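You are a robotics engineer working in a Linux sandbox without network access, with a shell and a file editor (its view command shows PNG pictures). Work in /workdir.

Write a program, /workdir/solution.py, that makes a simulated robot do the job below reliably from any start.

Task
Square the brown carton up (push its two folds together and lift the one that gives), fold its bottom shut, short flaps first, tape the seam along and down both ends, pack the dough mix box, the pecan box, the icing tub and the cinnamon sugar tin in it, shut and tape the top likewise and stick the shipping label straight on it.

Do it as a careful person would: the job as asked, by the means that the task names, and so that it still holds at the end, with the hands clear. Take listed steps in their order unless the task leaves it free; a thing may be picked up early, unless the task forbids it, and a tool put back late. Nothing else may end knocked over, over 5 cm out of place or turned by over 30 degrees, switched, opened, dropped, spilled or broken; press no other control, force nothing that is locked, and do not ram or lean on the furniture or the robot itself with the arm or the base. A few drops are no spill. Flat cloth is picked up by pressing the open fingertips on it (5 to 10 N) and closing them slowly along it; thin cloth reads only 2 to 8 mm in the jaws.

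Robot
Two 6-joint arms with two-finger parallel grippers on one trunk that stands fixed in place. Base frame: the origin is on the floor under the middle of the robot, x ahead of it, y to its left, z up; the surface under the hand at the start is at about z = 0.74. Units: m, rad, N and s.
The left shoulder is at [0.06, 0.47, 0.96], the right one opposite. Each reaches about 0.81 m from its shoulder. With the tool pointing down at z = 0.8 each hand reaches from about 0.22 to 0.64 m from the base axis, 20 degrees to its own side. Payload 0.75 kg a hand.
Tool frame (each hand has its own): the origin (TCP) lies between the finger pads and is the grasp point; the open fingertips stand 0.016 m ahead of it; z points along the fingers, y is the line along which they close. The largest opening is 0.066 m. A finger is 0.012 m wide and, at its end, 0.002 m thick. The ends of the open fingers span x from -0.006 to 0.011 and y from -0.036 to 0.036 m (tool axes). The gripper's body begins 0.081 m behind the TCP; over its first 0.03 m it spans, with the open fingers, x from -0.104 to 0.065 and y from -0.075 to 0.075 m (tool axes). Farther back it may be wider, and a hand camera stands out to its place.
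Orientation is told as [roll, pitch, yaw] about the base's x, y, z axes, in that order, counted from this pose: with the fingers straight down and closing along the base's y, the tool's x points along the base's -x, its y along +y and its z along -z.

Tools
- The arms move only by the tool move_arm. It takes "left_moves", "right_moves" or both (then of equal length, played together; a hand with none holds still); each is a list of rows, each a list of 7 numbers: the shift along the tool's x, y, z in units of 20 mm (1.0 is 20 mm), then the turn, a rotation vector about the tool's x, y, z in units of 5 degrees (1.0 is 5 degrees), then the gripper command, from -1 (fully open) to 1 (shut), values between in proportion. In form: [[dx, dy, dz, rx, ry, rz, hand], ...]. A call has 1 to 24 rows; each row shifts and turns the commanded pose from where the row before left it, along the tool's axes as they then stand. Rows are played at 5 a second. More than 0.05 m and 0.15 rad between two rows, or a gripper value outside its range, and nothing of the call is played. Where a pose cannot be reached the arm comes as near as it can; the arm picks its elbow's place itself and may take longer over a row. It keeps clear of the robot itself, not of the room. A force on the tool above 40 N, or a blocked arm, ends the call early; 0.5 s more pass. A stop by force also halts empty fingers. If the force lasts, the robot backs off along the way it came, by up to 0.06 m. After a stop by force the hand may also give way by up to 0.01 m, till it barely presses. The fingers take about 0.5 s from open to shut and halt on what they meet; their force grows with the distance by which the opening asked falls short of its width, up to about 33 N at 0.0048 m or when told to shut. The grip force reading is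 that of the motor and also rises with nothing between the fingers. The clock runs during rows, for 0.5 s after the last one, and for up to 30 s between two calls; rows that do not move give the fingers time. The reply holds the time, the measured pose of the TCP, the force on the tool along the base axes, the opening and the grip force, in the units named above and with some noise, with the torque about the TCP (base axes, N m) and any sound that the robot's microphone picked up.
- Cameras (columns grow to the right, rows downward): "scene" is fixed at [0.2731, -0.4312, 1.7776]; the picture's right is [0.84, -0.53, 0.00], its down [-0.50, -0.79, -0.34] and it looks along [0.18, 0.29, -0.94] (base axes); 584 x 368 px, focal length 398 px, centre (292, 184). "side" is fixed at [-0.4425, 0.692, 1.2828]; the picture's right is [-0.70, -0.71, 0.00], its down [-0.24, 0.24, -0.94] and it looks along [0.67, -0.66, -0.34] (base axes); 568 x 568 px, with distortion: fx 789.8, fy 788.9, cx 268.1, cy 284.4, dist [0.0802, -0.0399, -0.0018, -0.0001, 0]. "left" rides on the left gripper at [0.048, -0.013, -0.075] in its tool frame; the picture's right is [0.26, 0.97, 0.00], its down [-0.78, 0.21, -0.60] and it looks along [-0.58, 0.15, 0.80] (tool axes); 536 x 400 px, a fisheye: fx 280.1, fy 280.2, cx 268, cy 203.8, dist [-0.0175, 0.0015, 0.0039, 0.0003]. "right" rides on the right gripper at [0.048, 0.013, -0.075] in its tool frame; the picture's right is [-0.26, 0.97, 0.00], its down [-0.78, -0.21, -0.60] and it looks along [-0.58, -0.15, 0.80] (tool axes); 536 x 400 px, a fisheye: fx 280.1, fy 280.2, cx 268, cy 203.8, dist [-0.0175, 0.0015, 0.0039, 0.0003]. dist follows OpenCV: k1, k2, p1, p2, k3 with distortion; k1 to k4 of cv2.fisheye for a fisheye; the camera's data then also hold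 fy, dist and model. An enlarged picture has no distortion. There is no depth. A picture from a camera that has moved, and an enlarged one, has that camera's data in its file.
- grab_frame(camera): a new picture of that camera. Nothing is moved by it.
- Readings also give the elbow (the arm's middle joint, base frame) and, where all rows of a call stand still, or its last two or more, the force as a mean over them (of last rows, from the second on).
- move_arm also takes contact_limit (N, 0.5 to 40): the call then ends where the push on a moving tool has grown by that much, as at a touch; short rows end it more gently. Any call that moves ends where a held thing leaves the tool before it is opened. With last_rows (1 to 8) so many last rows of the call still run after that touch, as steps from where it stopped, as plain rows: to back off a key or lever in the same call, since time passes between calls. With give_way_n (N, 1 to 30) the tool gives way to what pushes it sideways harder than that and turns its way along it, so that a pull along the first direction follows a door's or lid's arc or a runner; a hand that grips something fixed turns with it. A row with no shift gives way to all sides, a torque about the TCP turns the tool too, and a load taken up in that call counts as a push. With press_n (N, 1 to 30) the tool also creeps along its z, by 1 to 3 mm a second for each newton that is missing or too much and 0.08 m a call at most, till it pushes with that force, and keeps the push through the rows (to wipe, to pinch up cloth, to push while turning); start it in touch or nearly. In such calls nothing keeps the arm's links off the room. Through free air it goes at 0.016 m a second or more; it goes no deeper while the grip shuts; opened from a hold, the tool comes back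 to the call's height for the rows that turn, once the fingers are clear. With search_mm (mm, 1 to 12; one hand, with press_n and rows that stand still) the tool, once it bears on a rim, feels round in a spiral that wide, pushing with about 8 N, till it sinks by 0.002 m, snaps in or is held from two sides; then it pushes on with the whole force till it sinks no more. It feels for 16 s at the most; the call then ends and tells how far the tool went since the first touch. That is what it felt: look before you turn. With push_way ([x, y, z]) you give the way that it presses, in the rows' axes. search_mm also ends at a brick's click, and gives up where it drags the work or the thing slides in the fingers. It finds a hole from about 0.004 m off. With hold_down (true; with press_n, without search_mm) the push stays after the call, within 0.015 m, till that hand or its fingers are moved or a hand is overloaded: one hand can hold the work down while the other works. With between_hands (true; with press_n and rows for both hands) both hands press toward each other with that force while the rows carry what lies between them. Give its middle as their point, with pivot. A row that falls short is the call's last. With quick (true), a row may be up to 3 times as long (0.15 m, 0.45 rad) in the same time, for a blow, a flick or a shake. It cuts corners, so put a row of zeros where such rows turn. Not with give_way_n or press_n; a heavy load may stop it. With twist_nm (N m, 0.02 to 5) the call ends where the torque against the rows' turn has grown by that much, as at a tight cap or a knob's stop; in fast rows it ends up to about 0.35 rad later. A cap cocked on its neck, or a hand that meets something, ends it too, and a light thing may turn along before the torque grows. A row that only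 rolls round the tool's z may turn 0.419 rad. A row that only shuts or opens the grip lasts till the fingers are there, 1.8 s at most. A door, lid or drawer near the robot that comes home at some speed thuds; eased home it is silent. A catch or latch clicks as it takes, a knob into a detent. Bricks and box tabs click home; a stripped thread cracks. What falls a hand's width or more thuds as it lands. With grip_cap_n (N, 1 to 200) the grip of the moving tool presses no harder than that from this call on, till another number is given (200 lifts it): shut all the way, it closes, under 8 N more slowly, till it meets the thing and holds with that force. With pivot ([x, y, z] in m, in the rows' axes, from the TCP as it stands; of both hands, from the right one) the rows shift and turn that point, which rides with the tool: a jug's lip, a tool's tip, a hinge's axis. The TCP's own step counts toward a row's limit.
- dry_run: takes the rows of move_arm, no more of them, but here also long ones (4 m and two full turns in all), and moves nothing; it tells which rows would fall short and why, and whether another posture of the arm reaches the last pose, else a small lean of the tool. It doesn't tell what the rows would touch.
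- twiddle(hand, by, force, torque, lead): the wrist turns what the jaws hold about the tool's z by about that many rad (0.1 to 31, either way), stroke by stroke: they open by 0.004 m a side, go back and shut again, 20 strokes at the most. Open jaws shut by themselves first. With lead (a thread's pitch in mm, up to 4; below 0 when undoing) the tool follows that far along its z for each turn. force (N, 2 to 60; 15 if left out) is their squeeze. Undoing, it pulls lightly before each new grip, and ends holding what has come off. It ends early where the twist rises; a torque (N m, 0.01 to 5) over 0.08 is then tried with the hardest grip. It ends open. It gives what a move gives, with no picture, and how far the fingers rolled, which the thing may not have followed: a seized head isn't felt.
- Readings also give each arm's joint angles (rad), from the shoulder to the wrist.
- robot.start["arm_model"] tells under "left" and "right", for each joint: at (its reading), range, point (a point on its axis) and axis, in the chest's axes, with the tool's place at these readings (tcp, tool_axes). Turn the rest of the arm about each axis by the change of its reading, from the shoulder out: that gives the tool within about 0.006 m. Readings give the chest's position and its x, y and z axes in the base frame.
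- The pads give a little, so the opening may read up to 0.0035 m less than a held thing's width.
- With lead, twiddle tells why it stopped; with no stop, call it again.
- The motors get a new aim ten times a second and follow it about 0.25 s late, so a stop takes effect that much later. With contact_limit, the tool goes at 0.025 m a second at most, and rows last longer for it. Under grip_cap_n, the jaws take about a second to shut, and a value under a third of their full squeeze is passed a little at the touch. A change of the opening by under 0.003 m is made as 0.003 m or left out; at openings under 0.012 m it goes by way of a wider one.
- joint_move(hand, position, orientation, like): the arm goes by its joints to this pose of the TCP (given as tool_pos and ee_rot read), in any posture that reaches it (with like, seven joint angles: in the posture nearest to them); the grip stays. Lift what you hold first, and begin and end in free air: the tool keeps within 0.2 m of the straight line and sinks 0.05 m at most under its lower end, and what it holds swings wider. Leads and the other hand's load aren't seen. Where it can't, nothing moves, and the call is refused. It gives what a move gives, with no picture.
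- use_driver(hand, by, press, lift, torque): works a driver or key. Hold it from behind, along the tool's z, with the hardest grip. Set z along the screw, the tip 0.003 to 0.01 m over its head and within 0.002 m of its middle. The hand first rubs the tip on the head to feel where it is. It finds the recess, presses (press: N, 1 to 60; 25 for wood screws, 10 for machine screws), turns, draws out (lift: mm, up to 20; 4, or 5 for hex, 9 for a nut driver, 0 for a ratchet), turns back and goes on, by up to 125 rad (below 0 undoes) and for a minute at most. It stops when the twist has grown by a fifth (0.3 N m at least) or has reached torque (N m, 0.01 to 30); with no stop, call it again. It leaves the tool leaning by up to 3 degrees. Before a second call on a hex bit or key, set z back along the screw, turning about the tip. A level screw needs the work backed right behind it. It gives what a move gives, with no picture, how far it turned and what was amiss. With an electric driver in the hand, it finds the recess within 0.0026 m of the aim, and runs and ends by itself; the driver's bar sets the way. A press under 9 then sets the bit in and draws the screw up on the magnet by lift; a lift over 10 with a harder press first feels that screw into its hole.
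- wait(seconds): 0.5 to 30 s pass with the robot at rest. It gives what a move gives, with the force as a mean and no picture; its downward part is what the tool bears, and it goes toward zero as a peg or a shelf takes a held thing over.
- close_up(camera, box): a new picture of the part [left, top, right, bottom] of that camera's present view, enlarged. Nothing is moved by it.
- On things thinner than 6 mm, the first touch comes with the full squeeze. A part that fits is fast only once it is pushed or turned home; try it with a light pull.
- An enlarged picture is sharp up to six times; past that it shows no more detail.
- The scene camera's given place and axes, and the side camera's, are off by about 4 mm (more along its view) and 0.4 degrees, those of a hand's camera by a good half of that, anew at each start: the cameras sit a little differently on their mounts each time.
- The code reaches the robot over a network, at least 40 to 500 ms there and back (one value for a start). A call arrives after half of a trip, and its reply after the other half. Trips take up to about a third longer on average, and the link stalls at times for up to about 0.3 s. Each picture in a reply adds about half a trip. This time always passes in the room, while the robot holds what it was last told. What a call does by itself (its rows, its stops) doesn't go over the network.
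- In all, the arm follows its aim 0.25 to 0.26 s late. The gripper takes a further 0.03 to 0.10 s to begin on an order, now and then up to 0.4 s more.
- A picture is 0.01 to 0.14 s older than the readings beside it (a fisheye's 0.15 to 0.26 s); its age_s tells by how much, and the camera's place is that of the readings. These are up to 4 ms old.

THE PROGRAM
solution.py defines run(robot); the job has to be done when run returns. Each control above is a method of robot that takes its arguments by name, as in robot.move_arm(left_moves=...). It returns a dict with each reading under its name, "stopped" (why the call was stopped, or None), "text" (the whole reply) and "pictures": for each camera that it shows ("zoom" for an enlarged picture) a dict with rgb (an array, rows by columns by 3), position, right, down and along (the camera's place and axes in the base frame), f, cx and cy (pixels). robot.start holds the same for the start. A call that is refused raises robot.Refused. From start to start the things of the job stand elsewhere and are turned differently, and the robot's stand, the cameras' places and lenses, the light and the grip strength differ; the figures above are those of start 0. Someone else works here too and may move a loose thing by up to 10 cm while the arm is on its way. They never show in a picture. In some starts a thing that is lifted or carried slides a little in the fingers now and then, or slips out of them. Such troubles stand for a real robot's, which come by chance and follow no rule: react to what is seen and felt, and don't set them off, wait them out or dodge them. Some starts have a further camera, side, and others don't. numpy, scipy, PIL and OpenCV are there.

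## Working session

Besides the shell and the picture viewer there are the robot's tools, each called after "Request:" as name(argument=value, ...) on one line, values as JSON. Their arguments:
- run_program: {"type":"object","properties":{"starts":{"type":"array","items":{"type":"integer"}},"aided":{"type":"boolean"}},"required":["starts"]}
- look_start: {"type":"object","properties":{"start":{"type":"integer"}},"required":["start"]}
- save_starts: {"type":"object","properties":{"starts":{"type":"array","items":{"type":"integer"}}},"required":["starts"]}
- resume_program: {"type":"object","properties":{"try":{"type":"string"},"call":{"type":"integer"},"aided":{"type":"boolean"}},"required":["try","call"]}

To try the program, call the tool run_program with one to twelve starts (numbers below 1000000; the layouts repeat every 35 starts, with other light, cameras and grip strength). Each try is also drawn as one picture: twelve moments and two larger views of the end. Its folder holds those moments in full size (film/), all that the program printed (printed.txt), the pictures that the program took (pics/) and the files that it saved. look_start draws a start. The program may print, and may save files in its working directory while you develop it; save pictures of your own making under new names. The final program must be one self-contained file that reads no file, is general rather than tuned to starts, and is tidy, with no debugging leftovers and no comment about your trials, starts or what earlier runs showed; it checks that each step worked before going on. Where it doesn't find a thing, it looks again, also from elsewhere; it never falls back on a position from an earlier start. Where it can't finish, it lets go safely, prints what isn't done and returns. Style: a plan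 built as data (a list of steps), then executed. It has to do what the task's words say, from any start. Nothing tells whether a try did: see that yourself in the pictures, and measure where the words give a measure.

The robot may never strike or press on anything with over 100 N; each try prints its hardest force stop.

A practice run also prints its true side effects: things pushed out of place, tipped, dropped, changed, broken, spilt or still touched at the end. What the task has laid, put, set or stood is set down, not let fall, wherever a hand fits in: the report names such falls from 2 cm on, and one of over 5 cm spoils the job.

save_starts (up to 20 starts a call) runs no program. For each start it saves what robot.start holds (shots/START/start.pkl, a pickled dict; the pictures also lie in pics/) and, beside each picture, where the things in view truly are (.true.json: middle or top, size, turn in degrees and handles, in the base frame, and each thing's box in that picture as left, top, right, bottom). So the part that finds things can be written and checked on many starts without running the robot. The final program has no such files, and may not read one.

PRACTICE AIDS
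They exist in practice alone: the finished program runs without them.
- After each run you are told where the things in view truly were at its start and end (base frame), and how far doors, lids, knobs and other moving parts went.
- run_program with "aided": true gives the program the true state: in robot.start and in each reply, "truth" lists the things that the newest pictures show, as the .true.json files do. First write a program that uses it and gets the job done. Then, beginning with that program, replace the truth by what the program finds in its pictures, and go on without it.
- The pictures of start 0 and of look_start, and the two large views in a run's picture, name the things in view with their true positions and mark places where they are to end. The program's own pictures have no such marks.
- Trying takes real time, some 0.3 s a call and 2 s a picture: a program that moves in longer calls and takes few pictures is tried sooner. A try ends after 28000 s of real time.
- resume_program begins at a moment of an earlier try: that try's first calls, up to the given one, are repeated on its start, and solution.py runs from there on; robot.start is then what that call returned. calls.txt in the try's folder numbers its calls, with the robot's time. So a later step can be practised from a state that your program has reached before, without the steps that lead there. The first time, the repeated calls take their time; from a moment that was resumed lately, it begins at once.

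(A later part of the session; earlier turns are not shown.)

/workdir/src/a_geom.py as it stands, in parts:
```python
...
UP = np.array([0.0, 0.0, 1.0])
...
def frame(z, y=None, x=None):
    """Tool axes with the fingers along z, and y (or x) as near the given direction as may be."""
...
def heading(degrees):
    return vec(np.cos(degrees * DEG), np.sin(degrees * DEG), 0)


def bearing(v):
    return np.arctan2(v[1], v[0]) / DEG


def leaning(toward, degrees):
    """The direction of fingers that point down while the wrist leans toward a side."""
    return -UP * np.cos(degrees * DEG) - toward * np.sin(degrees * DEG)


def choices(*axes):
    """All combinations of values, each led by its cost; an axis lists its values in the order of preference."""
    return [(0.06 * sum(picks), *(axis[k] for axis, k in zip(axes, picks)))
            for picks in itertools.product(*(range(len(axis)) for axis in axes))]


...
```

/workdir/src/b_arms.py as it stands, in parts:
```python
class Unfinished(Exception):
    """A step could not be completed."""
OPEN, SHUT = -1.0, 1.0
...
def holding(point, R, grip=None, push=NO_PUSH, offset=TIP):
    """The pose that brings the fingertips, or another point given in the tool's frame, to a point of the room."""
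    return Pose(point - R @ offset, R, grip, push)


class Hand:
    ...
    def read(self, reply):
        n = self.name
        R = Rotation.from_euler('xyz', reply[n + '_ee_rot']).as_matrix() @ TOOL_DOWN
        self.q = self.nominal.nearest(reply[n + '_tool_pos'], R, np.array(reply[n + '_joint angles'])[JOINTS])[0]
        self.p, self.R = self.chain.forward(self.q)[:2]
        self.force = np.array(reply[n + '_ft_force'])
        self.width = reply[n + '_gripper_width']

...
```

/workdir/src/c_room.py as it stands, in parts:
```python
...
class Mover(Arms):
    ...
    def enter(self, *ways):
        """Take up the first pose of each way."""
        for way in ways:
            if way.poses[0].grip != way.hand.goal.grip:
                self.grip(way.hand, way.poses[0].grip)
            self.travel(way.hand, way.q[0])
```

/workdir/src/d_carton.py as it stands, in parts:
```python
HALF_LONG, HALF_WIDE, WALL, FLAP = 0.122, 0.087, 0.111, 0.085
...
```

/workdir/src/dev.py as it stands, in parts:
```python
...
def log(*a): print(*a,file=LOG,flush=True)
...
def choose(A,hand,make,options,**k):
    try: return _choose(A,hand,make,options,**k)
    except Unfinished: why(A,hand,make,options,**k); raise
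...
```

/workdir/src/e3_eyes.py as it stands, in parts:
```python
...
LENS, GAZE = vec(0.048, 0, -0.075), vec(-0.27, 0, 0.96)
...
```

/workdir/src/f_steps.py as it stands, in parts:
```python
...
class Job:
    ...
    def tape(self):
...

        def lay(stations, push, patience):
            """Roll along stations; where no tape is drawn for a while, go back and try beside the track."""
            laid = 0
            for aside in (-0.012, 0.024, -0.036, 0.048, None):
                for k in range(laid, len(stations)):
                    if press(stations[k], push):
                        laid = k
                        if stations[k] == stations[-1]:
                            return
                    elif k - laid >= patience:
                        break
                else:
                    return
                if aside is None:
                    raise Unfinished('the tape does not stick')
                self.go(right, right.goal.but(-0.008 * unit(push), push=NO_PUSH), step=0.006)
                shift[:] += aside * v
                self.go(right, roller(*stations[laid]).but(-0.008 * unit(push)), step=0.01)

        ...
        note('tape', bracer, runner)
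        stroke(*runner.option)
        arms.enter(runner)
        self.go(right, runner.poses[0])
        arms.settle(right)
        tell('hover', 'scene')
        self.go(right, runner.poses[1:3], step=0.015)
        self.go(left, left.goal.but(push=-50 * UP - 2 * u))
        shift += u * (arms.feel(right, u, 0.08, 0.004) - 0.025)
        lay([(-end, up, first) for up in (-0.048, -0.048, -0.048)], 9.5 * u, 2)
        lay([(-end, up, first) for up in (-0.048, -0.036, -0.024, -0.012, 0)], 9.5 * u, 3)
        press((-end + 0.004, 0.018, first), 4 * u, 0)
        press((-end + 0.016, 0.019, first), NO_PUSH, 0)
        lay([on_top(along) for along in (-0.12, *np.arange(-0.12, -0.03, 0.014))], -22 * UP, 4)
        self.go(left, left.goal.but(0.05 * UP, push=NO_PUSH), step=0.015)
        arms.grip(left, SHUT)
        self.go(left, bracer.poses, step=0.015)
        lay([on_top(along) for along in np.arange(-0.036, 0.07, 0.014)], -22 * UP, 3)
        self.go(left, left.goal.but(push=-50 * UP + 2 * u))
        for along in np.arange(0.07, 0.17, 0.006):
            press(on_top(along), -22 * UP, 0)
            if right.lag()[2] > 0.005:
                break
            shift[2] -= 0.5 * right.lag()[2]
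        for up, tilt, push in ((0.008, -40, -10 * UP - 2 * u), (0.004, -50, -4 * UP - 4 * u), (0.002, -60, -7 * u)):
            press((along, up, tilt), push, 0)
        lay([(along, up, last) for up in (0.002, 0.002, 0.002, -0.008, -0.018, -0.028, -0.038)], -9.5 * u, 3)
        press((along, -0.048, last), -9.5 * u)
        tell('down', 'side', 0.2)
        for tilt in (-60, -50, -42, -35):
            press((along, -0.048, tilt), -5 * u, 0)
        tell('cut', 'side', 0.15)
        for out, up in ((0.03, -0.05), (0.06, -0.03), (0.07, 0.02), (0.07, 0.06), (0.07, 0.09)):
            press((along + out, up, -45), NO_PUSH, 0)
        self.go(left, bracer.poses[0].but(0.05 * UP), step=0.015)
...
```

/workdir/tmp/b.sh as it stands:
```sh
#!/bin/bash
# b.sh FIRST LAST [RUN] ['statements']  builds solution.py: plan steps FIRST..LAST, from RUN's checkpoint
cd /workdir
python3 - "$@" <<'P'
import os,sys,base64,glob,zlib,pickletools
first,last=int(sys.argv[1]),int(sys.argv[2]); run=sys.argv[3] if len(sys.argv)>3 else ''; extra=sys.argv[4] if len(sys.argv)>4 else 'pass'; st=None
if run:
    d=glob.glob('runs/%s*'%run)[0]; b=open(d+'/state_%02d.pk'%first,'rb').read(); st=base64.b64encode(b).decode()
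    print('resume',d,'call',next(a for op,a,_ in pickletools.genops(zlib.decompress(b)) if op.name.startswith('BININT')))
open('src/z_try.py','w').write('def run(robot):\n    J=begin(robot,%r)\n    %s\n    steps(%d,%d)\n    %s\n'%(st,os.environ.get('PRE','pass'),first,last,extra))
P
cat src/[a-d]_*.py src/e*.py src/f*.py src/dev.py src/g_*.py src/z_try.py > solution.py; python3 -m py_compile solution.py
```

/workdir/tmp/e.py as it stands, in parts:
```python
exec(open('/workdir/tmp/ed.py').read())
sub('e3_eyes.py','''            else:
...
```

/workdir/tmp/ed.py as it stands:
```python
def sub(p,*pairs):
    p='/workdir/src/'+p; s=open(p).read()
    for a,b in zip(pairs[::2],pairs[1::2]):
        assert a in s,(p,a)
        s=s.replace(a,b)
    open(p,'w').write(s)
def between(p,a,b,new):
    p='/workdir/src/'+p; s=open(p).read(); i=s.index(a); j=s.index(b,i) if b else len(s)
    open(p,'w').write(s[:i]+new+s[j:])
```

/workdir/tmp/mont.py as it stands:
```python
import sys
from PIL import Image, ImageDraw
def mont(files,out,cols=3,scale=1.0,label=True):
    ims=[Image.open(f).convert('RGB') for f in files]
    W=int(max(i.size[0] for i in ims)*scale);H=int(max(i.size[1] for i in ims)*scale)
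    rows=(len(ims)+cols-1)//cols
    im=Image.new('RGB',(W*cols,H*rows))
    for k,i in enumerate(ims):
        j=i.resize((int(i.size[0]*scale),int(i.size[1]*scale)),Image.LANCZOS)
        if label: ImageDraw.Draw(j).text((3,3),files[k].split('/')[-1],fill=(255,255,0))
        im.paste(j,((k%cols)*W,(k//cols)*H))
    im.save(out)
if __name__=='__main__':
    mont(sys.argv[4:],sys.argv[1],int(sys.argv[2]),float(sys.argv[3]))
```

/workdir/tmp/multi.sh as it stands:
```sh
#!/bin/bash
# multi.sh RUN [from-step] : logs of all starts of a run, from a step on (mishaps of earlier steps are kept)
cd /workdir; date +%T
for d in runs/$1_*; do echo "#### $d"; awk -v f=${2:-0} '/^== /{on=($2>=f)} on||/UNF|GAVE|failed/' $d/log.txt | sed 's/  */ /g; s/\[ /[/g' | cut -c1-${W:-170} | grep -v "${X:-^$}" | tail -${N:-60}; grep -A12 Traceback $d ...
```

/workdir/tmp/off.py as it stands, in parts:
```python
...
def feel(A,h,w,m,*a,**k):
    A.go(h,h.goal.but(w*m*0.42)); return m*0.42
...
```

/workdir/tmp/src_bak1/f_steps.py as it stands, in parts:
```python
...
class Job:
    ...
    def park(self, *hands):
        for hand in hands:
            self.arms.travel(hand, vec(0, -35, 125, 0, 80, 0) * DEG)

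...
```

```bash
cd /workdir; cat src/e2_fit.py; tmp/multi.sh 100 7
```

```text
HUES = {'card': (-72, -42, 0.18, 0.56), 'orange': (-68, -32, 0.56, 3), 'yellow': (-110, -70, 0.45, 3),
        'red': (-32, 15, 0.35, 3), 'green': (-168, -122, 0.22, 3), 'blue': (132, 168, 0.38, 3)}
CROP, PITCH = 256, 0.005


class Palette:
    """Sorts the pixels of one camera by colour, measured against the grey of the table."""

    def __init__(self, views):
        rgb = np.concatenate([view.rgb[::3, ::3].reshape(-1, 3) for view in views])
        rgb = rgb[(rgb[:, 1] > np.median(rgb[:, 1])) & (rgb.max(1) < 250)]
        self.grey = np.zeros(2)
        for near in (0.2, 0.12, 0.06):
            tint = self.tint(rgb)
            neutral = np.linalg.norm(tint, axis=-1) < near
            self.grey += np.median(tint[neutral], axis=0)
        self.level = np.median(rgb[neutral, 1])
        brightest = np.max([view.rgb.max(-1) for view in views], axis=0)
        self.blind = cv2.dilate((brightest < 0.6 * self.level).astype(np.uint8), np.ones((9, 9))) > 0

    def tint(self, rgb):
        logs = np.log(rgb + 8.0)
        return logs[..., ::2] - logs[..., 1:2] - self.grey

    def sort(self, rgb):
        rgb = cv2.GaussianBlur(rgb.astype(np.float32), (0, 0), 0.7)
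        tint, light = self.tint(rgb), rgb.max(-1) / self.level
        hue, depth = np.arctan2(tint[..., 1], tint[..., 0]) / DEG, np.linalg.norm(tint, axis=-1)
        masks = {name: (hue > first) & (hue < last) & (depth > low) & (depth < high) & (light > 0.17)
                 for name, (first, last, low, high) in HUES.items()}
        plain = ~np.any(list(masks.values()), axis=0)
        masks.update(card=masks['card'] & (light > 0.42), pale=plain & (light > 0.68), black=plain & (light < 0.5))
        return masks


def evidence(view, colours):
    """For each pixel: 1 where it has one of the colours, -1 where bare ground shows, 0 where something may be in front."""
    wanted = np.any([view.masks[name] for name in colours], axis=0)
    bare = view.masks['pale'] | view.masks['black'] & (view.fish and 'card' not in colours)
    return wanted.astype(np.float32) - (bare & ~wanted)


class Crop:
    """The evidence of one picture round a point, as a pinhole camera that is aimed there would see it."""

    def __init__(self, view, values, point, radius):
        self.p, self.R = view.p, frame(point - view.p, x=view.R[:, 0])
        self.f = CROP / 2 * np.linalg.norm(point - view.p) / radius
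        xy = (np.stack(np.meshgrid(*[np.arange(CROP)] * 2), -1) - CROP / 2) / self.f
        uv = view.project(self.p + np.dstack([xy, np.ones((CROP, CROP))]) @ self.R.T).astype(np.float32)
        self.values = cv2.remap(values, uv, None, cv2.INTER_LINEAR)
        self.ground = view.on_level(uv, TABLE)

    def cover(self, parts, signs=()):
        """The pixels that convex parts cover, each with the sign of the last part there (1 unless given)."""
        mask = np.zeros((CROP, CROP), np.float32)
        seen = (np.concatenate(parts) - self.p) @ self.R
        uv = (16 * (seen[:, :2] / np.maximum(seen[:, 2:], 0.02) * self.f + CROP / 2)).astype(np.int32)
        first = 0
        for part, sign in itertools.zip_longest(parts, signs, fillvalue=1):
            cv2.fillConvexPoly(mask, cv2.convexHull(uv[first:first + len(part)]), sign, shift=4)
            first += len(part)
        return mask


def fit(crops, shape, guesses, steps, signs=()):
    """The numbers for which a shape covers the most evidence, and three shares that tell how well it does.

    These are what the best picture bears out, what all of them gainsay, and the evidence that the shape leaves out.
    """
    def merit(x):
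        parts = shape(*x)
        return sum(np.vdot(crop.cover(parts, signs), crop.values) for crop in crops)

    def climb(x, scales):
        best = merit(x)
        for scale in scales:
            for _ in range(12):
                before = best
                for step in scale * np.vstack([np.diag(steps), -np.diag(steps)]):
                    tried = merit(x + step)
                    if tried > best:
                        x, best = x + step, tried
                if best == before:
                    break
        return x

    x = climb(max((climb(vec(*guess), (1, 0.5, 0.25)) for guess in guesses), key=merit), (0.12, 0.06, 0.03))
    covers = [crop.cover(shape(*x), signs) for crop in crops]
    covered = [(crop.values * cover)[cover != 0] for crop, cover in zip(crops, covers)]
    every = np.concatenate(covered)
    return (x, max((part > 0.5).sum() / max(1, len(part)) for part in covered), (every < -0.5).sum() / max(1, np.abs(every).sum()),
            1 - (every > 0.5).sum() / max(1, sum((crop.values > 0.5).sum() for crop in crops)))


def votes(views, colours, z, region):
    """A grid of places on a level, within x and y limits, and how much the pictures speak for some colours there."""
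    grid = np.stack(np.meshgrid(*(np.arange(*limits, PITCH) for limits in region), z), -1)[:, :, 0]
    return grid, sum(cv2.remap(evidence(view, colours), view.project(grid).astype(np.float32), None, cv2.INTER_LINEAR).clip(-0.3)
                     for view in views)


def spot(views, colours, z, radius, hole, region):
    """The place on a level where the pictures show the most of some colours, in a ring or a disc."""
    grid, counts = votes(views, colours, z, [(low - radius, high + radius) for low, high in region])
    n = int(radius / PITCH)
    r = PITCH * np.hypot(*np.mgrid[-n:n + 1, -n:n + 1])
    score = cv2.filter2D(counts, -1, np.where(r < hole, -3.0, r < radius))[n:-n, n:-n]
    return grid[n:-n, n:-n].reshape(-1, 3)[cv2.GaussianBlur(score, (0, 0), 1 + n / 4).argmax()]


def laid(blocks, z):
    """The shape of a rigid thing on a level: its parts for a place and a heading."""
    parts = [block.corners() for block in blocks]

    def shape(x, y, facing):
        R = np.array([heading(facing), heading(facing + 90), UP])
        return [part @ R + (x, y, z) for part in parts]
    return shape
19:36:40
#### runs/100_start13
== 7 fold the bottom #342
 standing [-1.64 0.4 -0.17 45.52 -0.48 3.52 0.48 -0.48] [0.9 0.03 0.15] | true BOX331,-233,881/y-44/t90 Kb-3 lw90
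approach r (8,12) m1.98 | l (58) m1.98
 standing [0.76 0.4 -0.17 46. -0.96 3.52 -0.48 -2.56] [0.57 0.03 0.14] | true BOX331,-233,881/y-44/t90 Kb-3 lw90
shorts #365 |l e[0 -1 6] F[0 -1 5] w66.0 |r e[4 -4 2] F[2 -2 8] w66.0 BOX335,-237,881/y-45/t90 Kb-3 lb97 lw89 rb97
wedged #368 |l e[0 1 -2] F[4 -13 -3] w66.0 |r e[0 2 1] F[2 0 7] w65.8 BOX334,-237,881/y-45/t90 lb102 rb102
 standing [-2.24 0.4 -0.17 45.52 95. 69.08 0.48 0.48] [0.71 0.04 0.21] | true BOX334,-237,881/y-45/t90 Kb-3 lb103 lw89 rb102
S3 l (52,1) m1.90 | r (35,210) m1.99 | l (50,0.045) m1.99
pinch #383 |l e[-1 -1 -1] F[-4 9 0] w2.5 |r e[-1 2 -1] F[-1 0 3] w65.8 lb103
bent #385 |l e[0 0 3] F[-2 12 5] w2.9 |r e[-1 2 -1] F[0 0 3] w65.8 Kb59
near #392 |l e[6 4 0] F[4 -13 0] w2.5 |r e[0 1 4] F[-2 -2 10] w0.0 BOX345,-233,881/y-44/t90 Fb87 Kb40 Kt4 lb90 rb90
released #397 |l e[-1 0 -3] F[2 -15 -2] w29.6 |r e[-5 9 6] F[-2 3 15] w0.0 BOX359,-242,881/y-41/t90 Fb90 Kb35 lw92
held #406 |l e[1 -3 12] F[-2 5 13] w65.5 |r e[-1 -1 -1] F[2 1 -6] w0.0 BOX357,-244,881/y-41/t90 Kb90
 standing [1.48 0.415 -0.17 49.52 90. 90. 106. 73.04 ] [0.87 0.04 0.18] | true BOX357,-244,881/y-41/t90 Fb90 Kb90 Kt4 lb90 lw92 rb90
== 8 fetch the gun #413
gun r (0,0,15) m2.00
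gun #426 |r e[-2 0 -4] F[8 -4 -3] w21.7 GUN-208,-302,128/t7
== 9 tape the bottom #426
tape l (48,45) m1.96 | r (-4,-15,-70) m1.95
hover #435 vuz[0 -142 29] lag[0 1 -1] w21.7 GUN-18,-182,176/t91
  File "solution.py", line 1799, in steps
    if J.carry_out(actions): log('GAVE UP',name); return
       ~~~~~~~~~~~^^^^^^^^^
  File "solution.py", line 1091, in carry_out
    action(self, *arguments)
```

```bash
cd /workdir; python3 - <<'E'
exec(open('/workdir/tmp/ed.py').read())
sub('src/f_steps.py',"""        shift += u * (arms.feel(right, u, 0.08, 0.004) - 0.025)
""","""        reached = arms.feel(right, u, 0.06)
        if reached is None:
            raise Unfinished('the roller does not meet the carton')
        shift += u * (reached - 0.025)
""")
E
PRE='ATTEMPTS=1; globals().update(locals())' tmp/b.sh 9 10 100
```

```text
resume runs/100_start13 call 426Traceback (most recent call last):
  File "<stdin>", line 2, in <module>
  File "<string>", line 2, in sub
FileNotFoundError: [Errno 2] No such file or directory: '/workdir/src/src/f_steps.py'
```

```bash
cd /workdir; cat tmp/ed.py; python3 - <<'E'
exec(open('/workdir/tmp/ed.py').read())
sub('f_steps.py',"""        shift += u * (arms.feel(right, u, 0.08, 0.004) - 0.025)
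""","""        reached = arms.feel(right, u, 0.06)
        if reached is None:
            raise Unfinished('the roller does not meet the carton')
        shift += u * (reached - 0.025)
""")
E
PRE='ATTEMPTS=1; globals().update(locals())' tmp/b.sh 9 10 100
```

```text
def sub(p,*pairs):
    p='/workdir/src/'+p; s=open(p).read()
    for a,b in zip(pairs[::2],pairs[1::2]):
        assert a in s,(p,a)
        s=s.replace(a,b)
    open(p,'w').write(s)
def between(p,a,b,new):
    p='/workdir/src/'+p; s=open(p).read(); i=s.index(a); j=s.index(b,i) if b else len(s)
    open(p,'w').write(s[:i]+new+s[j:])
resume runs/100_start13 call 426
```

Request:
resume_program(try="100_start13", call=426, aided=true)

```text
start 13: the program ran to its end; ended at 756 s after 93 calls; force stops 0; side effects: kit carton back bottom is still touched; tape gun is still touched; kit mix is still touched; kit pecans is still touched; kit icing is still touched; kit sugar is still touched; picture: runs/101_start13/film.png
truly, at the start (base frame, m): brown carton middle [0.442, -0.15, 0.742], turned -77.0 degrees; dough mix box middle [0.39, 0.265, 0.779], turned 5.0 degrees; brown carton inside top [0.394, -0.161, 0.828], turned -77.0 degrees; pecan box middle [0.489, 0.177, 0.771], turned 5.0 degrees; icing tub middle [0.369, 0.174, 0.774], turned 2.0 degrees; cinnamon sugar tin middle [0.505, 0.27, 0.78], turned 2.0 degrees; shipping label middle [0.599, 0.118, 0.815], turned -87.0 degrees; packing board middle [0.435, 0.221, 0.742], turned 2.0 degrees; brown carton left bottom flap middle [0.342, -0.138, 0.749], turned to 0.0 degrees (shut 90.0, open 0.0); brown carton front bottom flap middle [0.346, -0.173, 0.742], turned to 0.0 degrees (shut 90.0, open 0.0); brown carton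 left wall middle [0.434, -0.116, 0.749], turned to 2.0 degrees (shut 90.0, open 0.0); label feeder middle [0.625, 0.119, 0.777], turned -87.0 degrees; brown carton back bottom flap middle [0.385, -0.338, 0.752], turned to 0.0 degrees (shut 90.0, open 0.0); brown carton left top flap middle [0.526, -0.094, 0.749], turned to 0.0 degrees (shut 90.0, open 0.0); brown carton front top flap middle [0.538, -0.127, 0.742], turned to 0.0 degrees (shut 90.0, open 0.0); brown carton back wall middle [0.481, -0.315, 0.752], turned to 178.0 degrees (shut 90.0, open 0.0)
truly, at the end (base frame, m): brown carton middle [0.362, -0.243, 0.881], turned -41.0 degrees; dough mix box middle [0.089, -0.057, 0.867], turned -60.0 degrees; brown carton inside top [0.418, -0.177, 0.931], turned -41.0 degrees; pecan box middle [-0.043, 0.062, 0.859], turned -90.0 degrees; icing tub middle [0.087, 0.061, 0.862], turned -58.0 degrees; cinnamon sugar tin middle [-0.044, -0.058, 0.868], turned -118.0 degrees; shipping label middle [0.599, 0.118, 0.815], turned -87.0 degrees; brown carton left bottom flap middle [0.357, -0.122, 0.933], turned to 90.0 degrees (shut 90.0, open 0.0); brown carton back bottom flap middle [0.442, -0.14, 0.937], turned to 90.3 degrees (shut 90.0, open 0.0); red tape gun middle [0.246, -0.003, 0.977], turned -44.0 degrees; brown carton back wall middle [0.47, -0.107, 0.881], turned to 87.9 degrees (shut 90.0, open 0.0); brown carton left wall middle [0.323, -0.096, 0.881], turned to 92.1 degrees (shut 90.0, open 0.0); brown carton front bottom flap middle [0.39, -0.21, 0.937], turned to 90.1 degrees (shut 90.0, open 0.0); brown carton right bottom flap middle [0.474, -0.227, 0.933], turned to 90.0 degrees (shut 90.0, open 0.0); brown carton back top flap middle [0.468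, -0.109, 0.783], turned to 2.5 degrees (shut 90.0, open 0.0); brown carton left top flap middle [0.323, -0.096, 0.786], turned to -0.0 degrees (shut 90.0, open 0.0)
truly, parts that move: brown carton left bottom flap turns from 90 (shut) to 0 (open) degrees: 0 at the start, 0 to 103.3 on the way, 90 at the end; brown carton front bottom flap turns from 90 (shut) to 0 (open) degrees: 0 at the start, -1.3 to 90.3 on the way, 90.1 at the end; brown carton left wall turns from 90 (shut) to 0 (open) degrees: 2 at the start, 2 to 92.1 on the way, 92.1 at the end; brown carton back bottom flap turns from 90 (shut) to 0 (open) degrees: 0 at the start, -2.9 to 90.3 on the way, 90.3 at the end; brown carton left top flap turns from 90 (shut) to 0 (open) degrees: 0 at the start, 0 to 0 on the way, -0 at the end; brown carton front top flap turns from 90 (shut) to 0 (open) degrees: 0 at the start, -0.7 to 1.2 on the way, 1 at the end; brown carton back wall turns from 90 (shut) to 0 (open) degrees: 178 at the start, 87.8 to 178 on the way, 87.9 at the end; brown carton right bottom flap turns from 90 (shut) to 0 (open) degrees: -1.2 at the start, -1.2 to 102.5 on the way, 90 at the end
```

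```bash
cd /workdir; N=90 tmp/multi.sh 101 7
```

```text
19:44:58
#### runs/101_start13
== 9 tape the bottom #426
tape l (48,45) m1.96 | r (-4,-15,-70) m1.95
hover #435 vuz[-2 -139 26] lag[2 -2 2] w21.7 BOX357,-244,881/y-41/t90 Fb90 GUN-18,-180,173/t90 Kb90 lb90 lw92 rb90
-0.136 -0.048 #446 vuz[3 -127 -49] lag[-3 -12 1] w21.8 *rip GUN-11,-169,99/t90
-0.136 -0.048 #447 vuz[4 -119 -52] lag[-4 -10 4] w22.4 GUN-10,-162,97/t91
-0.136 -0.036 #448 vuz[1 -117 -42] lag[-1 -5 6] w22.7 GUN-11,-159,108/t90
-0.136 -0.024 #449 vuz[0 -117 -30] lag[0 -1 6] w22.7 *rip GUN-12,-158,119/t90
-0.136 -0.012 #450 vuz[0 -117 -18] lag[0 0 6] w22.7 GUN-12,-158,131/t90
-0.136 0.000 #451 vuz[0 -117 -2] lag[0 0 2] w22.7 *rip GUN-13,-157,147/t90
-0.132 0.018 #452 vuz[3 -92 15] lag[-3 -21 3] w21.7 *rip GUN-12,-137,159/t90
-0.120 0.019 #453 vuz[-1 -97 15] lag[1 -4 4] w21.7 GUN-16,-140,160/t90
-0.120 0.014 #454 vuz[-2 -100 14] lag[2 -1 0] w21.7 *rip GUN-18,-136,161/t90
-0.120 0.014 #455 vuz[-2 -100 14] lag[2 -1 0] w21.7 
-0.106 0.014 #456 vuz[-5 -94 14] lag[5 7 0] w21.7 GUN-20,-124,162/t90
-0.092 0.014 #457 vuz[-5 -80 14] lag[5 8 0] w21.7 *rip GUN-20,-106,163/t90
-0.078 0.014 #458 vuz[-4 -65 14] lag[4 6 0] w21.7 GUN-20,-86,163/t90
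-0.064 0.014 #459 vuz[-4 -50 14] lag[4 5 0] w21.7 *rip GUN-18,-68,164/t90
-0.050 0.014 #460 vuz[-3 -36 14] lag[3 5 0] w21.7 *rip GUN-18,-50,164/t90
-0.036 0.014 #461 vuz[-3 -22 14] lag[3 5 0] w21.7 *rip GUN-18,-31,164/t90
-0.036 0.014 #465 vuz[-5 -21 14] lag[5 4 0] w21.7 GUN-19,-31,164/t90
-0.022 0.014 #466 vuz[-6 -4 14] lag[6 1 0] w21.7 GUN-20,-10,165/t90
-0.008 0.014 #467 vuz[-4 9 14] lag[4 2 0] w21.7 *rip GUN-19,8,165/t90
0.006 0.014 #468 vuz[-5 16 13] lag[5 9 1] w21.7 GUN-17,21,164/t90
0.020 0.014 #469 vuz[-3 33 13] lag[3 7 0] w21.7 *rip GUN-16,42,164/t90
0.034 0.014 #470 vuz[-3 50 13] lag[3 3 0] w21.7 *rip GUN-16,62,164/t90
0.048 0.014 #471 vuz[-3 62 12] lag[3 5 0] w21.7 *rip GUN-15,79,163/t90
0.062 0.014 #472 vuz[-3 77 12] lag[3 4 1] w21.8 GUN-15,99,162/t90
0.070 0.014 #474 vuz[-3 85 11] lag[3 4 1] w21.8 *rip GUN-14,109,161/t90
0.076 0.014 #475 vuz[-3 94 10] lag[3 2 1] w21.8 GUN-15,119,161/t90
0.082 0.014 #476 vuz[-4 97 9] lag[4 4 2] w22.1 GUN-14,125,160/t90
0.088 0.014 #477 vuz[-4 102 9] lag[4 5 1] w22.1 GUN-14,130,159/t90
0.094 0.014 #478 vuz[-4 108 8] lag[4 5 1] w22.2 GUN-13,136,159/t90
0.100 0.014 #479 vuz[-4 113 8] lag[4 6 1] w22.4 *rip GUN-13,141,159/t90
0.106 0.014 #480 vuz[-3 119 7] lag[3 7 1] w22.4 GUN-13,146,158/t90
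0.112 0.014 #481 vuz[-3 124 7] lag[3 8 1] w22.4 GUN-13,152,158/t90
0.118 0.014 #482 vuz[-3 131 7] lag[3 7 1] w22.4 BOX357,-243,881/y-41/t90 GUN-12,159,158/t90
0.124 0.014 #483 vuz[-7 159 -8] lag[7 -16 15] w21.8 GUN-17,180,141/t89
0.124 0.008 #484 vuz[-5 144 -13] lag[5 0 14] w21.7 GUN-13,193,129/t90
0.124 0.004 #485 vuz[-1 135 -11] lag[1 8 9] w21.7 GUN-10,210,119/t91
0.124 0.002 #486 vuz[2 133 -12] lag[-2 10 7] w21.7 GUN-6,229,103/t92
0.124 0.002 #487 vuz[3 132 -13] lag[-3 12 8] w21.8 *rip GUN-3,246,84/t93
0.124 0.002 #488 vuz[3 127 -14] lag[-3 7 9] w22.4 GUN-5,242,80/t92
0.124 0.002 #489 vuz[2 125 -14] lag[-2 4 9] w22.6 GUN-6,240,80/t92
0.124 -0.008 #490 vuz[4 125 -24] lag[-4 1 9] w22.6 *rip GUN-6,238,71/t92
0.124 -0.018 #491 vuz[2 124 -33] lag[-2 0 8] w22.6 GUN-6,238,62/t92
0.124 -0.028 #492 vuz[2 125 -43] lag[-2 0 9] w22.6 BOX358,-243,881/y-41/t90 GUN-7,237,51/t92
0.124 -0.038 #493 vuz[3 124 -53] lag[-3 0 9] w22.6 GUN-7,237,41/t92
0.124 -0.008 #496 vuz[-11 124 -26] lag[-1 1 11] w22.6 GUN-19,238,69/t92
0.124 -0.018 #497 vuz[-10 124 -34] lag[-2 0 9] w22.6 GUN-19,238,61/t92
0.124 -0.028 #498 vuz[-9 124 -44] lag[-3 0 9] w22.6 GUN-18,237,51/t92
0.124 -0.038 #499 vuz[-9 123 -53] lag[-3 0 8] w22.6 GUN-18,237,42/t92
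0.124 -0.008 #502 vuz[14 124 -25] lag[-2 0 10] w22.6 BOX360,-243,881/y-41/t90 GUN5,238,69/t92
0.124 -0.018 #503 vuz[15 124 -32] lag[-3 0 7] w22.6 GUN5,237,63/t92
0.124 -0.028 #504 vuz[15 124 -43] lag[-3 0 8] w22.6 GUN5,237,52/t92
0.124 -0.038 #505 vuz[14 124 -53] lag[-2 0 8] w22.6 GUN5,237,42/t92
0.124 -0.008 #508 vuz[-22 122 -26] lag[-2 2 11] w22.6 BOX361,-243,881/y-41/t90 GUN-30,236,69/t92
0.124 -0.018 #509 vuz[-22 122 -33] lag[-2 1 8] w22.6 GUN-30,236,62/t92
0.124 -0.028 #510 vuz[-22 122 -43] lag[-2 0 8] w22.6 GUN-31,235,52/t92
0.124 -0.038 #511 vuz[-22 121 -52] lag[-2 0 7] w22.6 GUN-31,235,42/t92
0.124 -0.008 #514 vuz[27 124 -26] lag[-3 -2 12] w22.6 GUN17,237,68/t92
0.124 -0.018 #515 vuz[27 123 -32] lag[-3 0 8] w22.7 GUN17,237,62/t92
0.124 -0.028 #516 vuz[27 123 -43] lag[-3 0 8] w22.7 BOX362,-243,881/y-41/t90 GUN17,237,51/t92
0.124 -0.038 #517 vuz[27 124 -53] lag[-3 0 8] w22.7 GUN17,237,41/t92
UNF #517 the tape does not stick @ tape:1703 lay:1665
failed #519 |l e[1 -1 8] F[0 1 25] w0.0 |r e[4 1 -4] F[-8 5 1] w22.7 
GAVE UP tape the bottom
```

View /workdir/runs/101_start13/film.png

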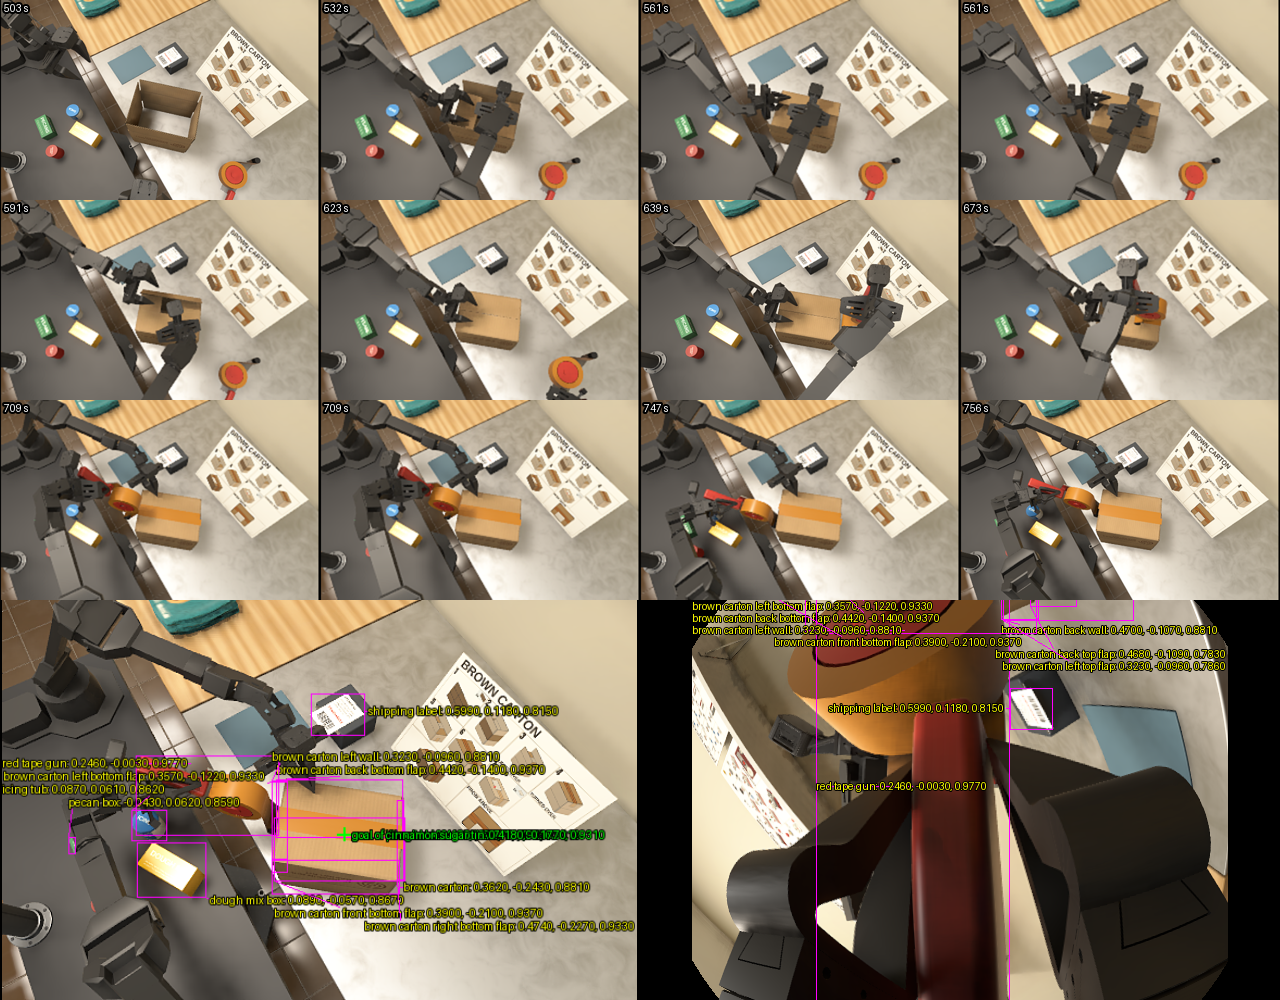

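```bash
cd /workdir; ls runs/101_start13 runs/101_start13/film runs/101_start13/pics; grep -c . runs/074*/log.txt; tail -32 runs/074*/log.txt | sed 's/  */ /g' | cut -c1-130
```

```text
runs/101_start13:
calls.txt
film
film.png
log.txt
pics
printed.txt
solution.py

runs/101_start13/film:
00_503s.png
01_532s.png
02_561s.png
03_561s.png
04_591s.png
05_623s.png
06_639s.png
07_673s.png
08_709s.png
09_709s.png
10_747s.png
11_756s.png

runs/101_start13/pics:
478_zoom.json
478_zoom.png
486_scene.json
486_scene.png
487_zoom.json
487_zoom.png
573_side.json
573_side.png
574_zoom.json
574_zoom.png
66
0.100 0.014 #220 vuz[ -3 124 -6] lag[ 3 10 1] w22.7 GUN1,162,153/t91
0.106 0.014 #221 vuz[ -4 131 -6] lag[4 9 0] w22.7 GUN-0,168,153/t91
0.112 0.014 #222 vuz[ -3 137 -6] lag[3 9 0] w22.7 GUN0,173,154/t91
0.118 0.014 #223 vuz[-10 166 -25] lag[ 10 -14 18] w21.6 GUN-5,194,131/t91
0.118 0.008 #224 vuz[ -8 152 -27] lag[ 8 0 15] w21.6 GUN-2,211,122/t92
0.118 0.004 #225 vuz[ -3 144 -24] lag[3 7 7] w21.6 GUN3,231,114/t93
0.118 0.002 #226 vuz[ -3 132 -21] lag[ 3 20 3] w21.6 GUN7,243,99/t92
0.118 0.002 #227 vuz[ -5 125 -23] lag[ 5 27 5] w21.6 GUN11,255,78/t92
0.118 0.002 #228 vuz[ 1 122 -26] lag[-1 8 8] w21.6 *rip GUN9,252,76/t93
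0.118 0.002 #229 vuz[ 2 120 -27] lag[-2 4 9] w21.9 GUN8,250,76/t93
0.118 -0.008 #230 vuz[ 3 118 -35] lag[-3 3 6] w22.1 GUN9,247,68/t93
0.118 -0.018 #231 vuz[ 2 116 -44] lag[-2 2 6] w22.1 GUN8,246,57/t93
0.118 0.002 #234 vuz[-11 116 -29] lag[-1 1 10] w22.1 GUN-4,245,72/t93
0.118 0.002 #235 vuz[-10 116 -29] lag[-2 0 10] w22.1 BOX383,-271,881/y-33/t90
0.118 -0.008 #236 vuz[ -9 115 -35] lag[-3 1 6] w22.1 GUN-4,244,66/t93
0.118 -0.018 #237 vuz[ -8 115 -44] lag[-4 0 6] w22.1 *rip BOX384,-271,881/y-33/t90 GUN-3,245,57/t93
0.118 -0.028 #238 vuz[ -9 115 -53] lag[-3 0 5] w22.4 BOX384,-272,881/y-33/t90 GUN-3,245,46/t93
0.118 -0.038 #239 vuz[ -9 114 -65] lag[-3 0 7] w22.4 GUN-3,244,35/t93
0.118 -0.048 #240 vuz[ -8 114 -75] lag[-4 0 7] w22.4 GUN-3,244,24/t93
down #241 vuz[ -8 114 -75] lag[-4 0 7] w22.4 
0.118 -0.048 #242 vuz[-11 114 -76] lag[-1 0 8] w22.4 GUN-5,224,42/t93
0.118 -0.048 #243 vuz[-11 115 -76] lag[-1 -1 7] w22.4 GUN-6,204,58/t93
0.118 -0.048 #244 vuz[ -9 123 -73] lag[-3 -9 5] w22.4 GUN-9,191,70/t93
0.118 -0.048 #245 vuz[ -4 131 -70] lag[ -8 -17 1] w22.4 BOX384,-272,881/y-32/t90 GUN-9,180,80/t93
cut #246 vuz[ -4 131 -70] lag[ -8 -17 1] w22.4 
0.148 -0.050 #247 vuz[-14 145 -76] lag[ 2 -1 6] w22.4 BOX386,-273,881/y-32/t90 GUN-10,223,64/t92
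0.178 -0.030 #248 vuz[-13 175 -57] lag[ 1 -1 6] w22.4 GUN-10,252,84/t92
0.188 0.020 #249 vuz[-13 185 -7] lag[ 1 -1 7] w22.1 GUN-10,262,134/t92
0.188 0.060 #250 vuz[-13 186 33] lag[ 1 -2 7] w22.1 *snap GUN-11,261,175/t92
0.188 0.090 #251 vuz[-14 187 61] lag[ 2 -3 9] w22.1 GUN-13,260,204/t92
off #253 vuz[-14 187 62] lag[ 2 -3 8] w22.1 GUN-12,261,205/t92
end #270 vuz[ -31 -249 -22] lag[ 1 -1 2] w65.6 
```

View /workdir/runs/101_start13/pics/574_zoom.png

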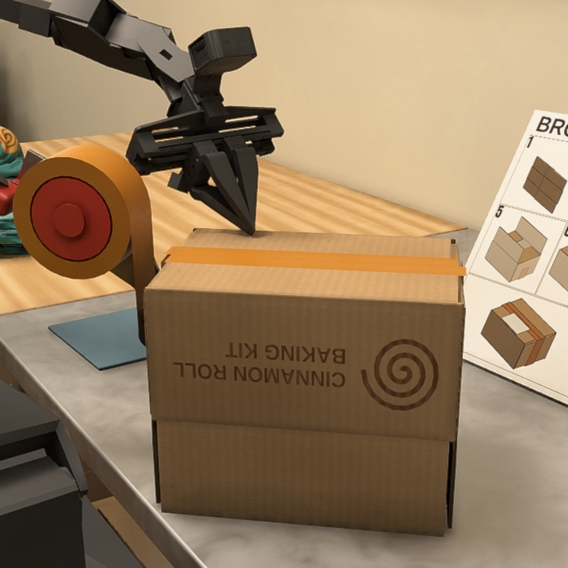

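```bash
cd /workdir; grep -n "" runs/101_start13/calls.txt | sed -n '484,494p' | cut -c1-200; python3 - <<'E'
exec(open('/workdir/tmp/ed.py').read())
sub('f_steps.py',"""        def lay(stations, push, patience):
            \"\"\"Roll along stations; where no tape is drawn for a while, go back and try beside the track.\"\"\"
            laid = 0
""","""        def lay(stations, push, patience, enough=np.inf):
            \"\"\"Roll along stations; where no tape is drawn for a while, go back and try beside the track.\"\"\"
            laid = drawn = 0
""","""                        laid = k
                        if stations[k] == stations[-1]:
                            return
                    elif k - laid >= patience:
""","""                        laid, drawn = k, drawn + 1
                        if stations[k] == stations[-1]:
                            return
                    elif k - laid >= patience and drawn < enough:
""","-0.028, -0.038)], -9.5 * u, 3)","-0.028, -0.038)], -9.5 * u, 3, 2)")
E
cat >> src/dev.py <<'E'
def walls():
    B=J.box; E=J.eyes; E.park(*J.arms.hands)
    for h in J.arms.hands:
        out=h.side*B.u; P=B.c+out*HALF_LONG-0.03*UP
        def path(side,lean,more):
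            R=frame(leaning(heading(side),lean),x=heading(side)); return [holding(P,R,OPEN,offset=LENS+(0.25+more)*GAZE)]
        b=bearing(out)
        try: J.arms.enter(J.arms.choose(h,path,choices((b,b-25,b+25,b-45,b+45),(70,55,40),(0,0.05,-0.05)),gap=0.03)); J.arms.robot.grab_frame(camera=h.name)
        except Unfinished as e: log('no view',h.name)
E
PRE='ATTEMPTS=1; globals().update(locals())' tmp/b.sh 9 10 100 'walls()'
```

```text
484:484 711.4 s move_arm
485:485 713.5 s move_arm
486:486 715.4 s move_arm
487:487 717.4 s move_arm
488:488 718.5 s move_arm
489:489 719.4 s move_arm
490:490 720.5 s move_arm
491:491 721.7 s move_arm
492:492 722.8 s move_arm
493:493 723.9 s move_arm
494:494 725.2 s move_arm
resume runs/100_start13 call 426
```

Request:
resume_program(try="100_start13", call=426, aided=true)

```text
start 13: the program crashed; ended at 756 s after 94 calls; force stops 1, the hardest at 40 N; side effects: tape gun is still touched; kit mix is still touched; kit pecans is still touched; kit icing is still touched; kit sugar is still touched; picture: runs/102_start13/film.png
truly, at the start (base frame, m): brown carton middle [0.442, -0.15, 0.742], turned -77.0 degrees; dough mix box middle [0.39, 0.265, 0.779], turned 5.0 degrees; brown carton inside top [0.394, -0.161, 0.828], turned -77.0 degrees; pecan box middle [0.489, 0.177, 0.771], turned 5.0 degrees; icing tub middle [0.369, 0.174, 0.774], turned 2.0 degrees; cinnamon sugar tin middle [0.505, 0.27, 0.78], turned 2.0 degrees; shipping label middle [0.599, 0.118, 0.815], turned -87.0 degrees; packing board middle [0.435, 0.221, 0.742], turned 2.0 degrees; brown carton left bottom flap middle [0.342, -0.138, 0.749], turned to 0.0 degrees (shut 90.0, open 0.0); brown carton front bottom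 flap middle [0.346, -0.173, 0.742], turned to 0.0 degrees (shut 90.0, open 0.0); brown carton left wall middle [0.434, -0.116, 0.749], turned to 2.0 degrees (shut 90.0, open 0.0); label feeder middle [0.625, 0.119, 0.777], turned -87.0 degrees; brown carton back bottom flap middle [0.385, -0.338, 0.752], turned to 0.0 degrees (shut 90.0, open 0.0); brown carton left top flap middle [0.526, -0.094, 0.749], turned to 0.0 degrees (shut 90.0, open 0.0); brown carton front top flap middle [0.538, -0.127, 0.742], turned to 0.0 degrees (shut 90.0, open 0.0); brown carton back wall middle [0.481, -0.315, 0.752], turned to 178.0 degrees (shut 90.0, open 0.0)
truly, at the end (base frame, m): brown carton middle [0.386, -0.263, 0.881], turned -43.0 degrees; dough mix box middle [0.09, -0.057, 0.867], turned -60.0 degrees; brown carton inside top [0.445, -0.199, 0.931], turned -43.0 degrees; pecan box middle [-0.042, 0.062, 0.859], turned -90.0 degrees; icing tub middle [0.087, 0.061, 0.862], turned -58.0 degrees; cinnamon sugar tin middle [-0.043, -0.058, 0.868], turned -118.0 degrees; shipping label middle [0.599, 0.118, 0.815], turned -87.0 degrees; red tape gun middle [0.256, -0.023, 1.029], turned -49.0 degrees; brown carton left wall middle [0.353, -0.114, 0.881], turned to 92.1 degrees (shut 90.0, open 0.0); brown carton left bottom flap middle [0.386, -0.142, 0.933], turned to 90.0 degrees (shut 90.0, open 0.0); brown carton left top flap middle [0.353, -0.114, 0.787], turned to -0.0 degrees (shut 90.0, open 0.0); brown carton back bottom flap middle [0.47, -0.163, 0.937], turned to 90.3 degrees (shut 90.0, open 0.0); brown carton front bottom flap middle [0.416, -0.231, 0.937], turned to 90.2 degrees (shut 90.0, open 0.0); brown carton back wall middle [0.499, -0.131, 0.881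], turned to 87.9 degrees (shut 90.0, open 0.0); brown carton right bottom flap middle [0.5, -0.252, 0.933], turned to 90.0 degrees (shut 90.0, open 0.0); brown carton back top flap middle [0.499, -0.132, 0.783], turned to 1.4 degrees (shut 90.0, open 0.0)
truly, parts that move: brown carton left bottom flap turns from 90 (shut) to 0 (open) degrees: 0 at the start, 0 to 90 on the way, 90 at the end; brown carton front bottom flap turns from 90 (shut) to 0 (open) degrees: 0 at the start, 0 to 90.3 on the way, 90.2 at the end; brown carton left wall turns from 90 (shut) to 0 (open) degrees: 2 at the start, 2 to 92.1 on the way, 92.1 at the end; brown carton back bottom flap turns from 90 (shut) to 0 (open) degrees: 0 at the start, 0 to 90.3 on the way, 90.3 at the end; brown carton left top flap turns from 90 (shut) to 0 (open) degrees: 0 at the start, 0 to 0 on the way, -0 at the end; brown carton front top flap turns from 90 (shut) to 0 (open) degrees: 0 at the start, -0.8 to 0 on the way, -0.8 at the end; brown carton back wall turns from 90 (shut) to 0 (open) degrees: 178 at the start, 87.9 to 178 on the way, 87.9 at the end; brown carton right bottom flap turns from 90 (shut) to 0 (open) degrees: 90 at the start, 90 to 90 on the way, 90 at the end
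Traceback (most recent call last):
  File "solution.py", line 1888, in run
    walls()
    ~~~~~^^
  File "solution.py", line 1866, in walls
    B=J.box; E=J.eyes; E.park(*J.arms.hands)
                       ~~~~~~^^^^^^^^^^^^^^^
  File "solution.py", line 924, in park
    self.arms.travel(hand, PARK)
    ~~~~~~~~~~~~~~~~^^^^^^^^^^^^
  File "solution.py", line 533, in travel
    if all(self.jump(hand, q) for q in self.legs(hand, goal, ignore, detour)):
       ~~~^^^^^^^^^^^^^^^^^^^^^^^^^^^^^^^^^^^^^^^^^^^^^^^^^^^^^^^^^^^^^^^^^^^
  File "solution.py", line 533, in <genexpr>
    if all(self.jump(hand, q) for q in self.legs(hand, goal, ignore, detour)):
           ~~~~~~~~~^^^^^^^^^
  File "solution.py", line 319, in jump
    raise Unfinished('the %s arm was stopped on its way: %s' % (hand.name, stopped))
<run_path>.Unfinished: the right arm was stopped on its way: stopped (right hand): the force on the tool passed its limit at 40 N (the readings are from after the stop); the commanded pose is now the measured one
```

```bash
cd /workdir; N=28 tmp/multi.sh 102 7; ls runs/102_start13/pics/*.png | tail -8; python3 tmp/mont.py tmp/a.png 2 1.2 $(ls runs/102_start13/pics/*.png | tail -2)
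```

```text
19:50:53
#### runs/102_start13
0.118 0.014 #482 vuz[-3 131 7] lag[3 7 1] w22.4 GUN-13,158,158/t90
0.124 0.014 #483 vuz[-8 158 -8] lag[8 -15 16] w21.7 GUN-18,179,141/t89
0.124 0.008 #484 vuz[-5 143 -10] lag[5 0 12] w21.7 GUN-14,192,133/t90
0.124 0.004 #485 vuz[-3 135 -11] lag[3 8 8] w21.7 GUN-10,211,120/t91
0.124 0.002 #486 vuz[1 133 -11] lag[-1 10 7] w21.7 GUN-7,228,104/t92
0.124 0.002 #487 vuz[2 132 -11] lag[-2 12 7] w21.8 *rip GUN-4,245,85/t93
0.124 0.002 #488 vuz[2 127 -13] lag[-2 7 8] w22.4 BOX358,-243,881/y-41/t90 GUN-5,242,81/t92
0.124 0.002 #489 vuz[2 125 -12] lag[-2 3 8] w22.6 GUN-6,240,81/t92
0.124 -0.008 #490 vuz[3 125 -20] lag[-3 0 6] w22.6 GUN-7,238,75/t93
0.124 0.002 #493 vuz[-11 124 -14] lag[-1 1 9] w22.6 GUN-19,238,80/t92
0.124 0.002 #494 vuz[-11 124 -15] lag[-1 0 10] w22.6 
0.124 0.002 #495 vuz[-11 124 -15] lag[-1 0 10] w22.6 
0.124 -0.008 #496 vuz[-10 124 -22] lag[-2 0 8] w22.6 GUN-20,237,73/t92
0.124 0.002 #499 vuz[15 124 -15] lag[-3 0 11] w22.6 BOX360,-243,881/y-41/t90 GUN5,238,79/t92
0.124 0.002 #500 vuz[15 124 -15] lag[-3 0 11] w22.6 GUN5,237,79/t92
0.124 0.002 #501 vuz[15 124 -15] lag[-3 0 11] w22.6 
0.124 -0.008 #502 vuz[14 124 -22] lag[-2 0 7] w22.7 GUN5,237,72/t92
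0.124 0.002 #505 vuz[-24 122 -14] lag[0 1 10] w22.6 GUN-32,237,80/t92
0.124 0.002 #506 vuz[-23 122 -14] lag[-1 0 10] w22.6 GUN-31,237,80/t92
0.124 0.002 #507 vuz[-23 122 -14] lag[-1 0 10] w22.6 GUN-32,236,80/t92
0.124 -0.008 #508 vuz[-23 122 -22] lag[-1 0 8] w22.6 GUN-32,236,73/t92
0.124 0.002 #511 vuz[26 124 -14] lag[-2 -2 10] w22.6 BOX362,-242,881/y-41/t90 GUN16,237,80/t92
0.124 0.002 #512 vuz[27 124 -12] lag[-3 0 7] w22.6 GUN17,236,83/t92
0.124 0.002 #513 vuz[27 124 -12] lag[-3 0 7] w22.7 
0.124 -0.008 #514 vuz[27 123 -22] lag[-3 0 8] w22.7 GUN17,237,72/t92
UNF #514 the tape does not stick @ tape:1703 lay:1665
failed #516 |l e[1 -1 8] F[1 0 24] w0.0 |r e[4 0 -4] F[-8 6 1] w22.7 
GAVE UP tape the bottom
  File "solution.py", line 1866, in walls
    B=J.box; E=J.eyes; E.park(*J.arms.hands)
                       ~~~~~~^^^^^^^^^^^^^^^
  File "solution.py", line 924, in park
    self.arms.travel(hand, PARK)
runs/102_start13/pics/479_zoom.png
runs/102_start13/pics/487_scene.png
runs/102_start13/pics/488_zoom.png
runs/102_start13/pics/571_side.png
runs/102_start13/pics/572_zoom.png
```

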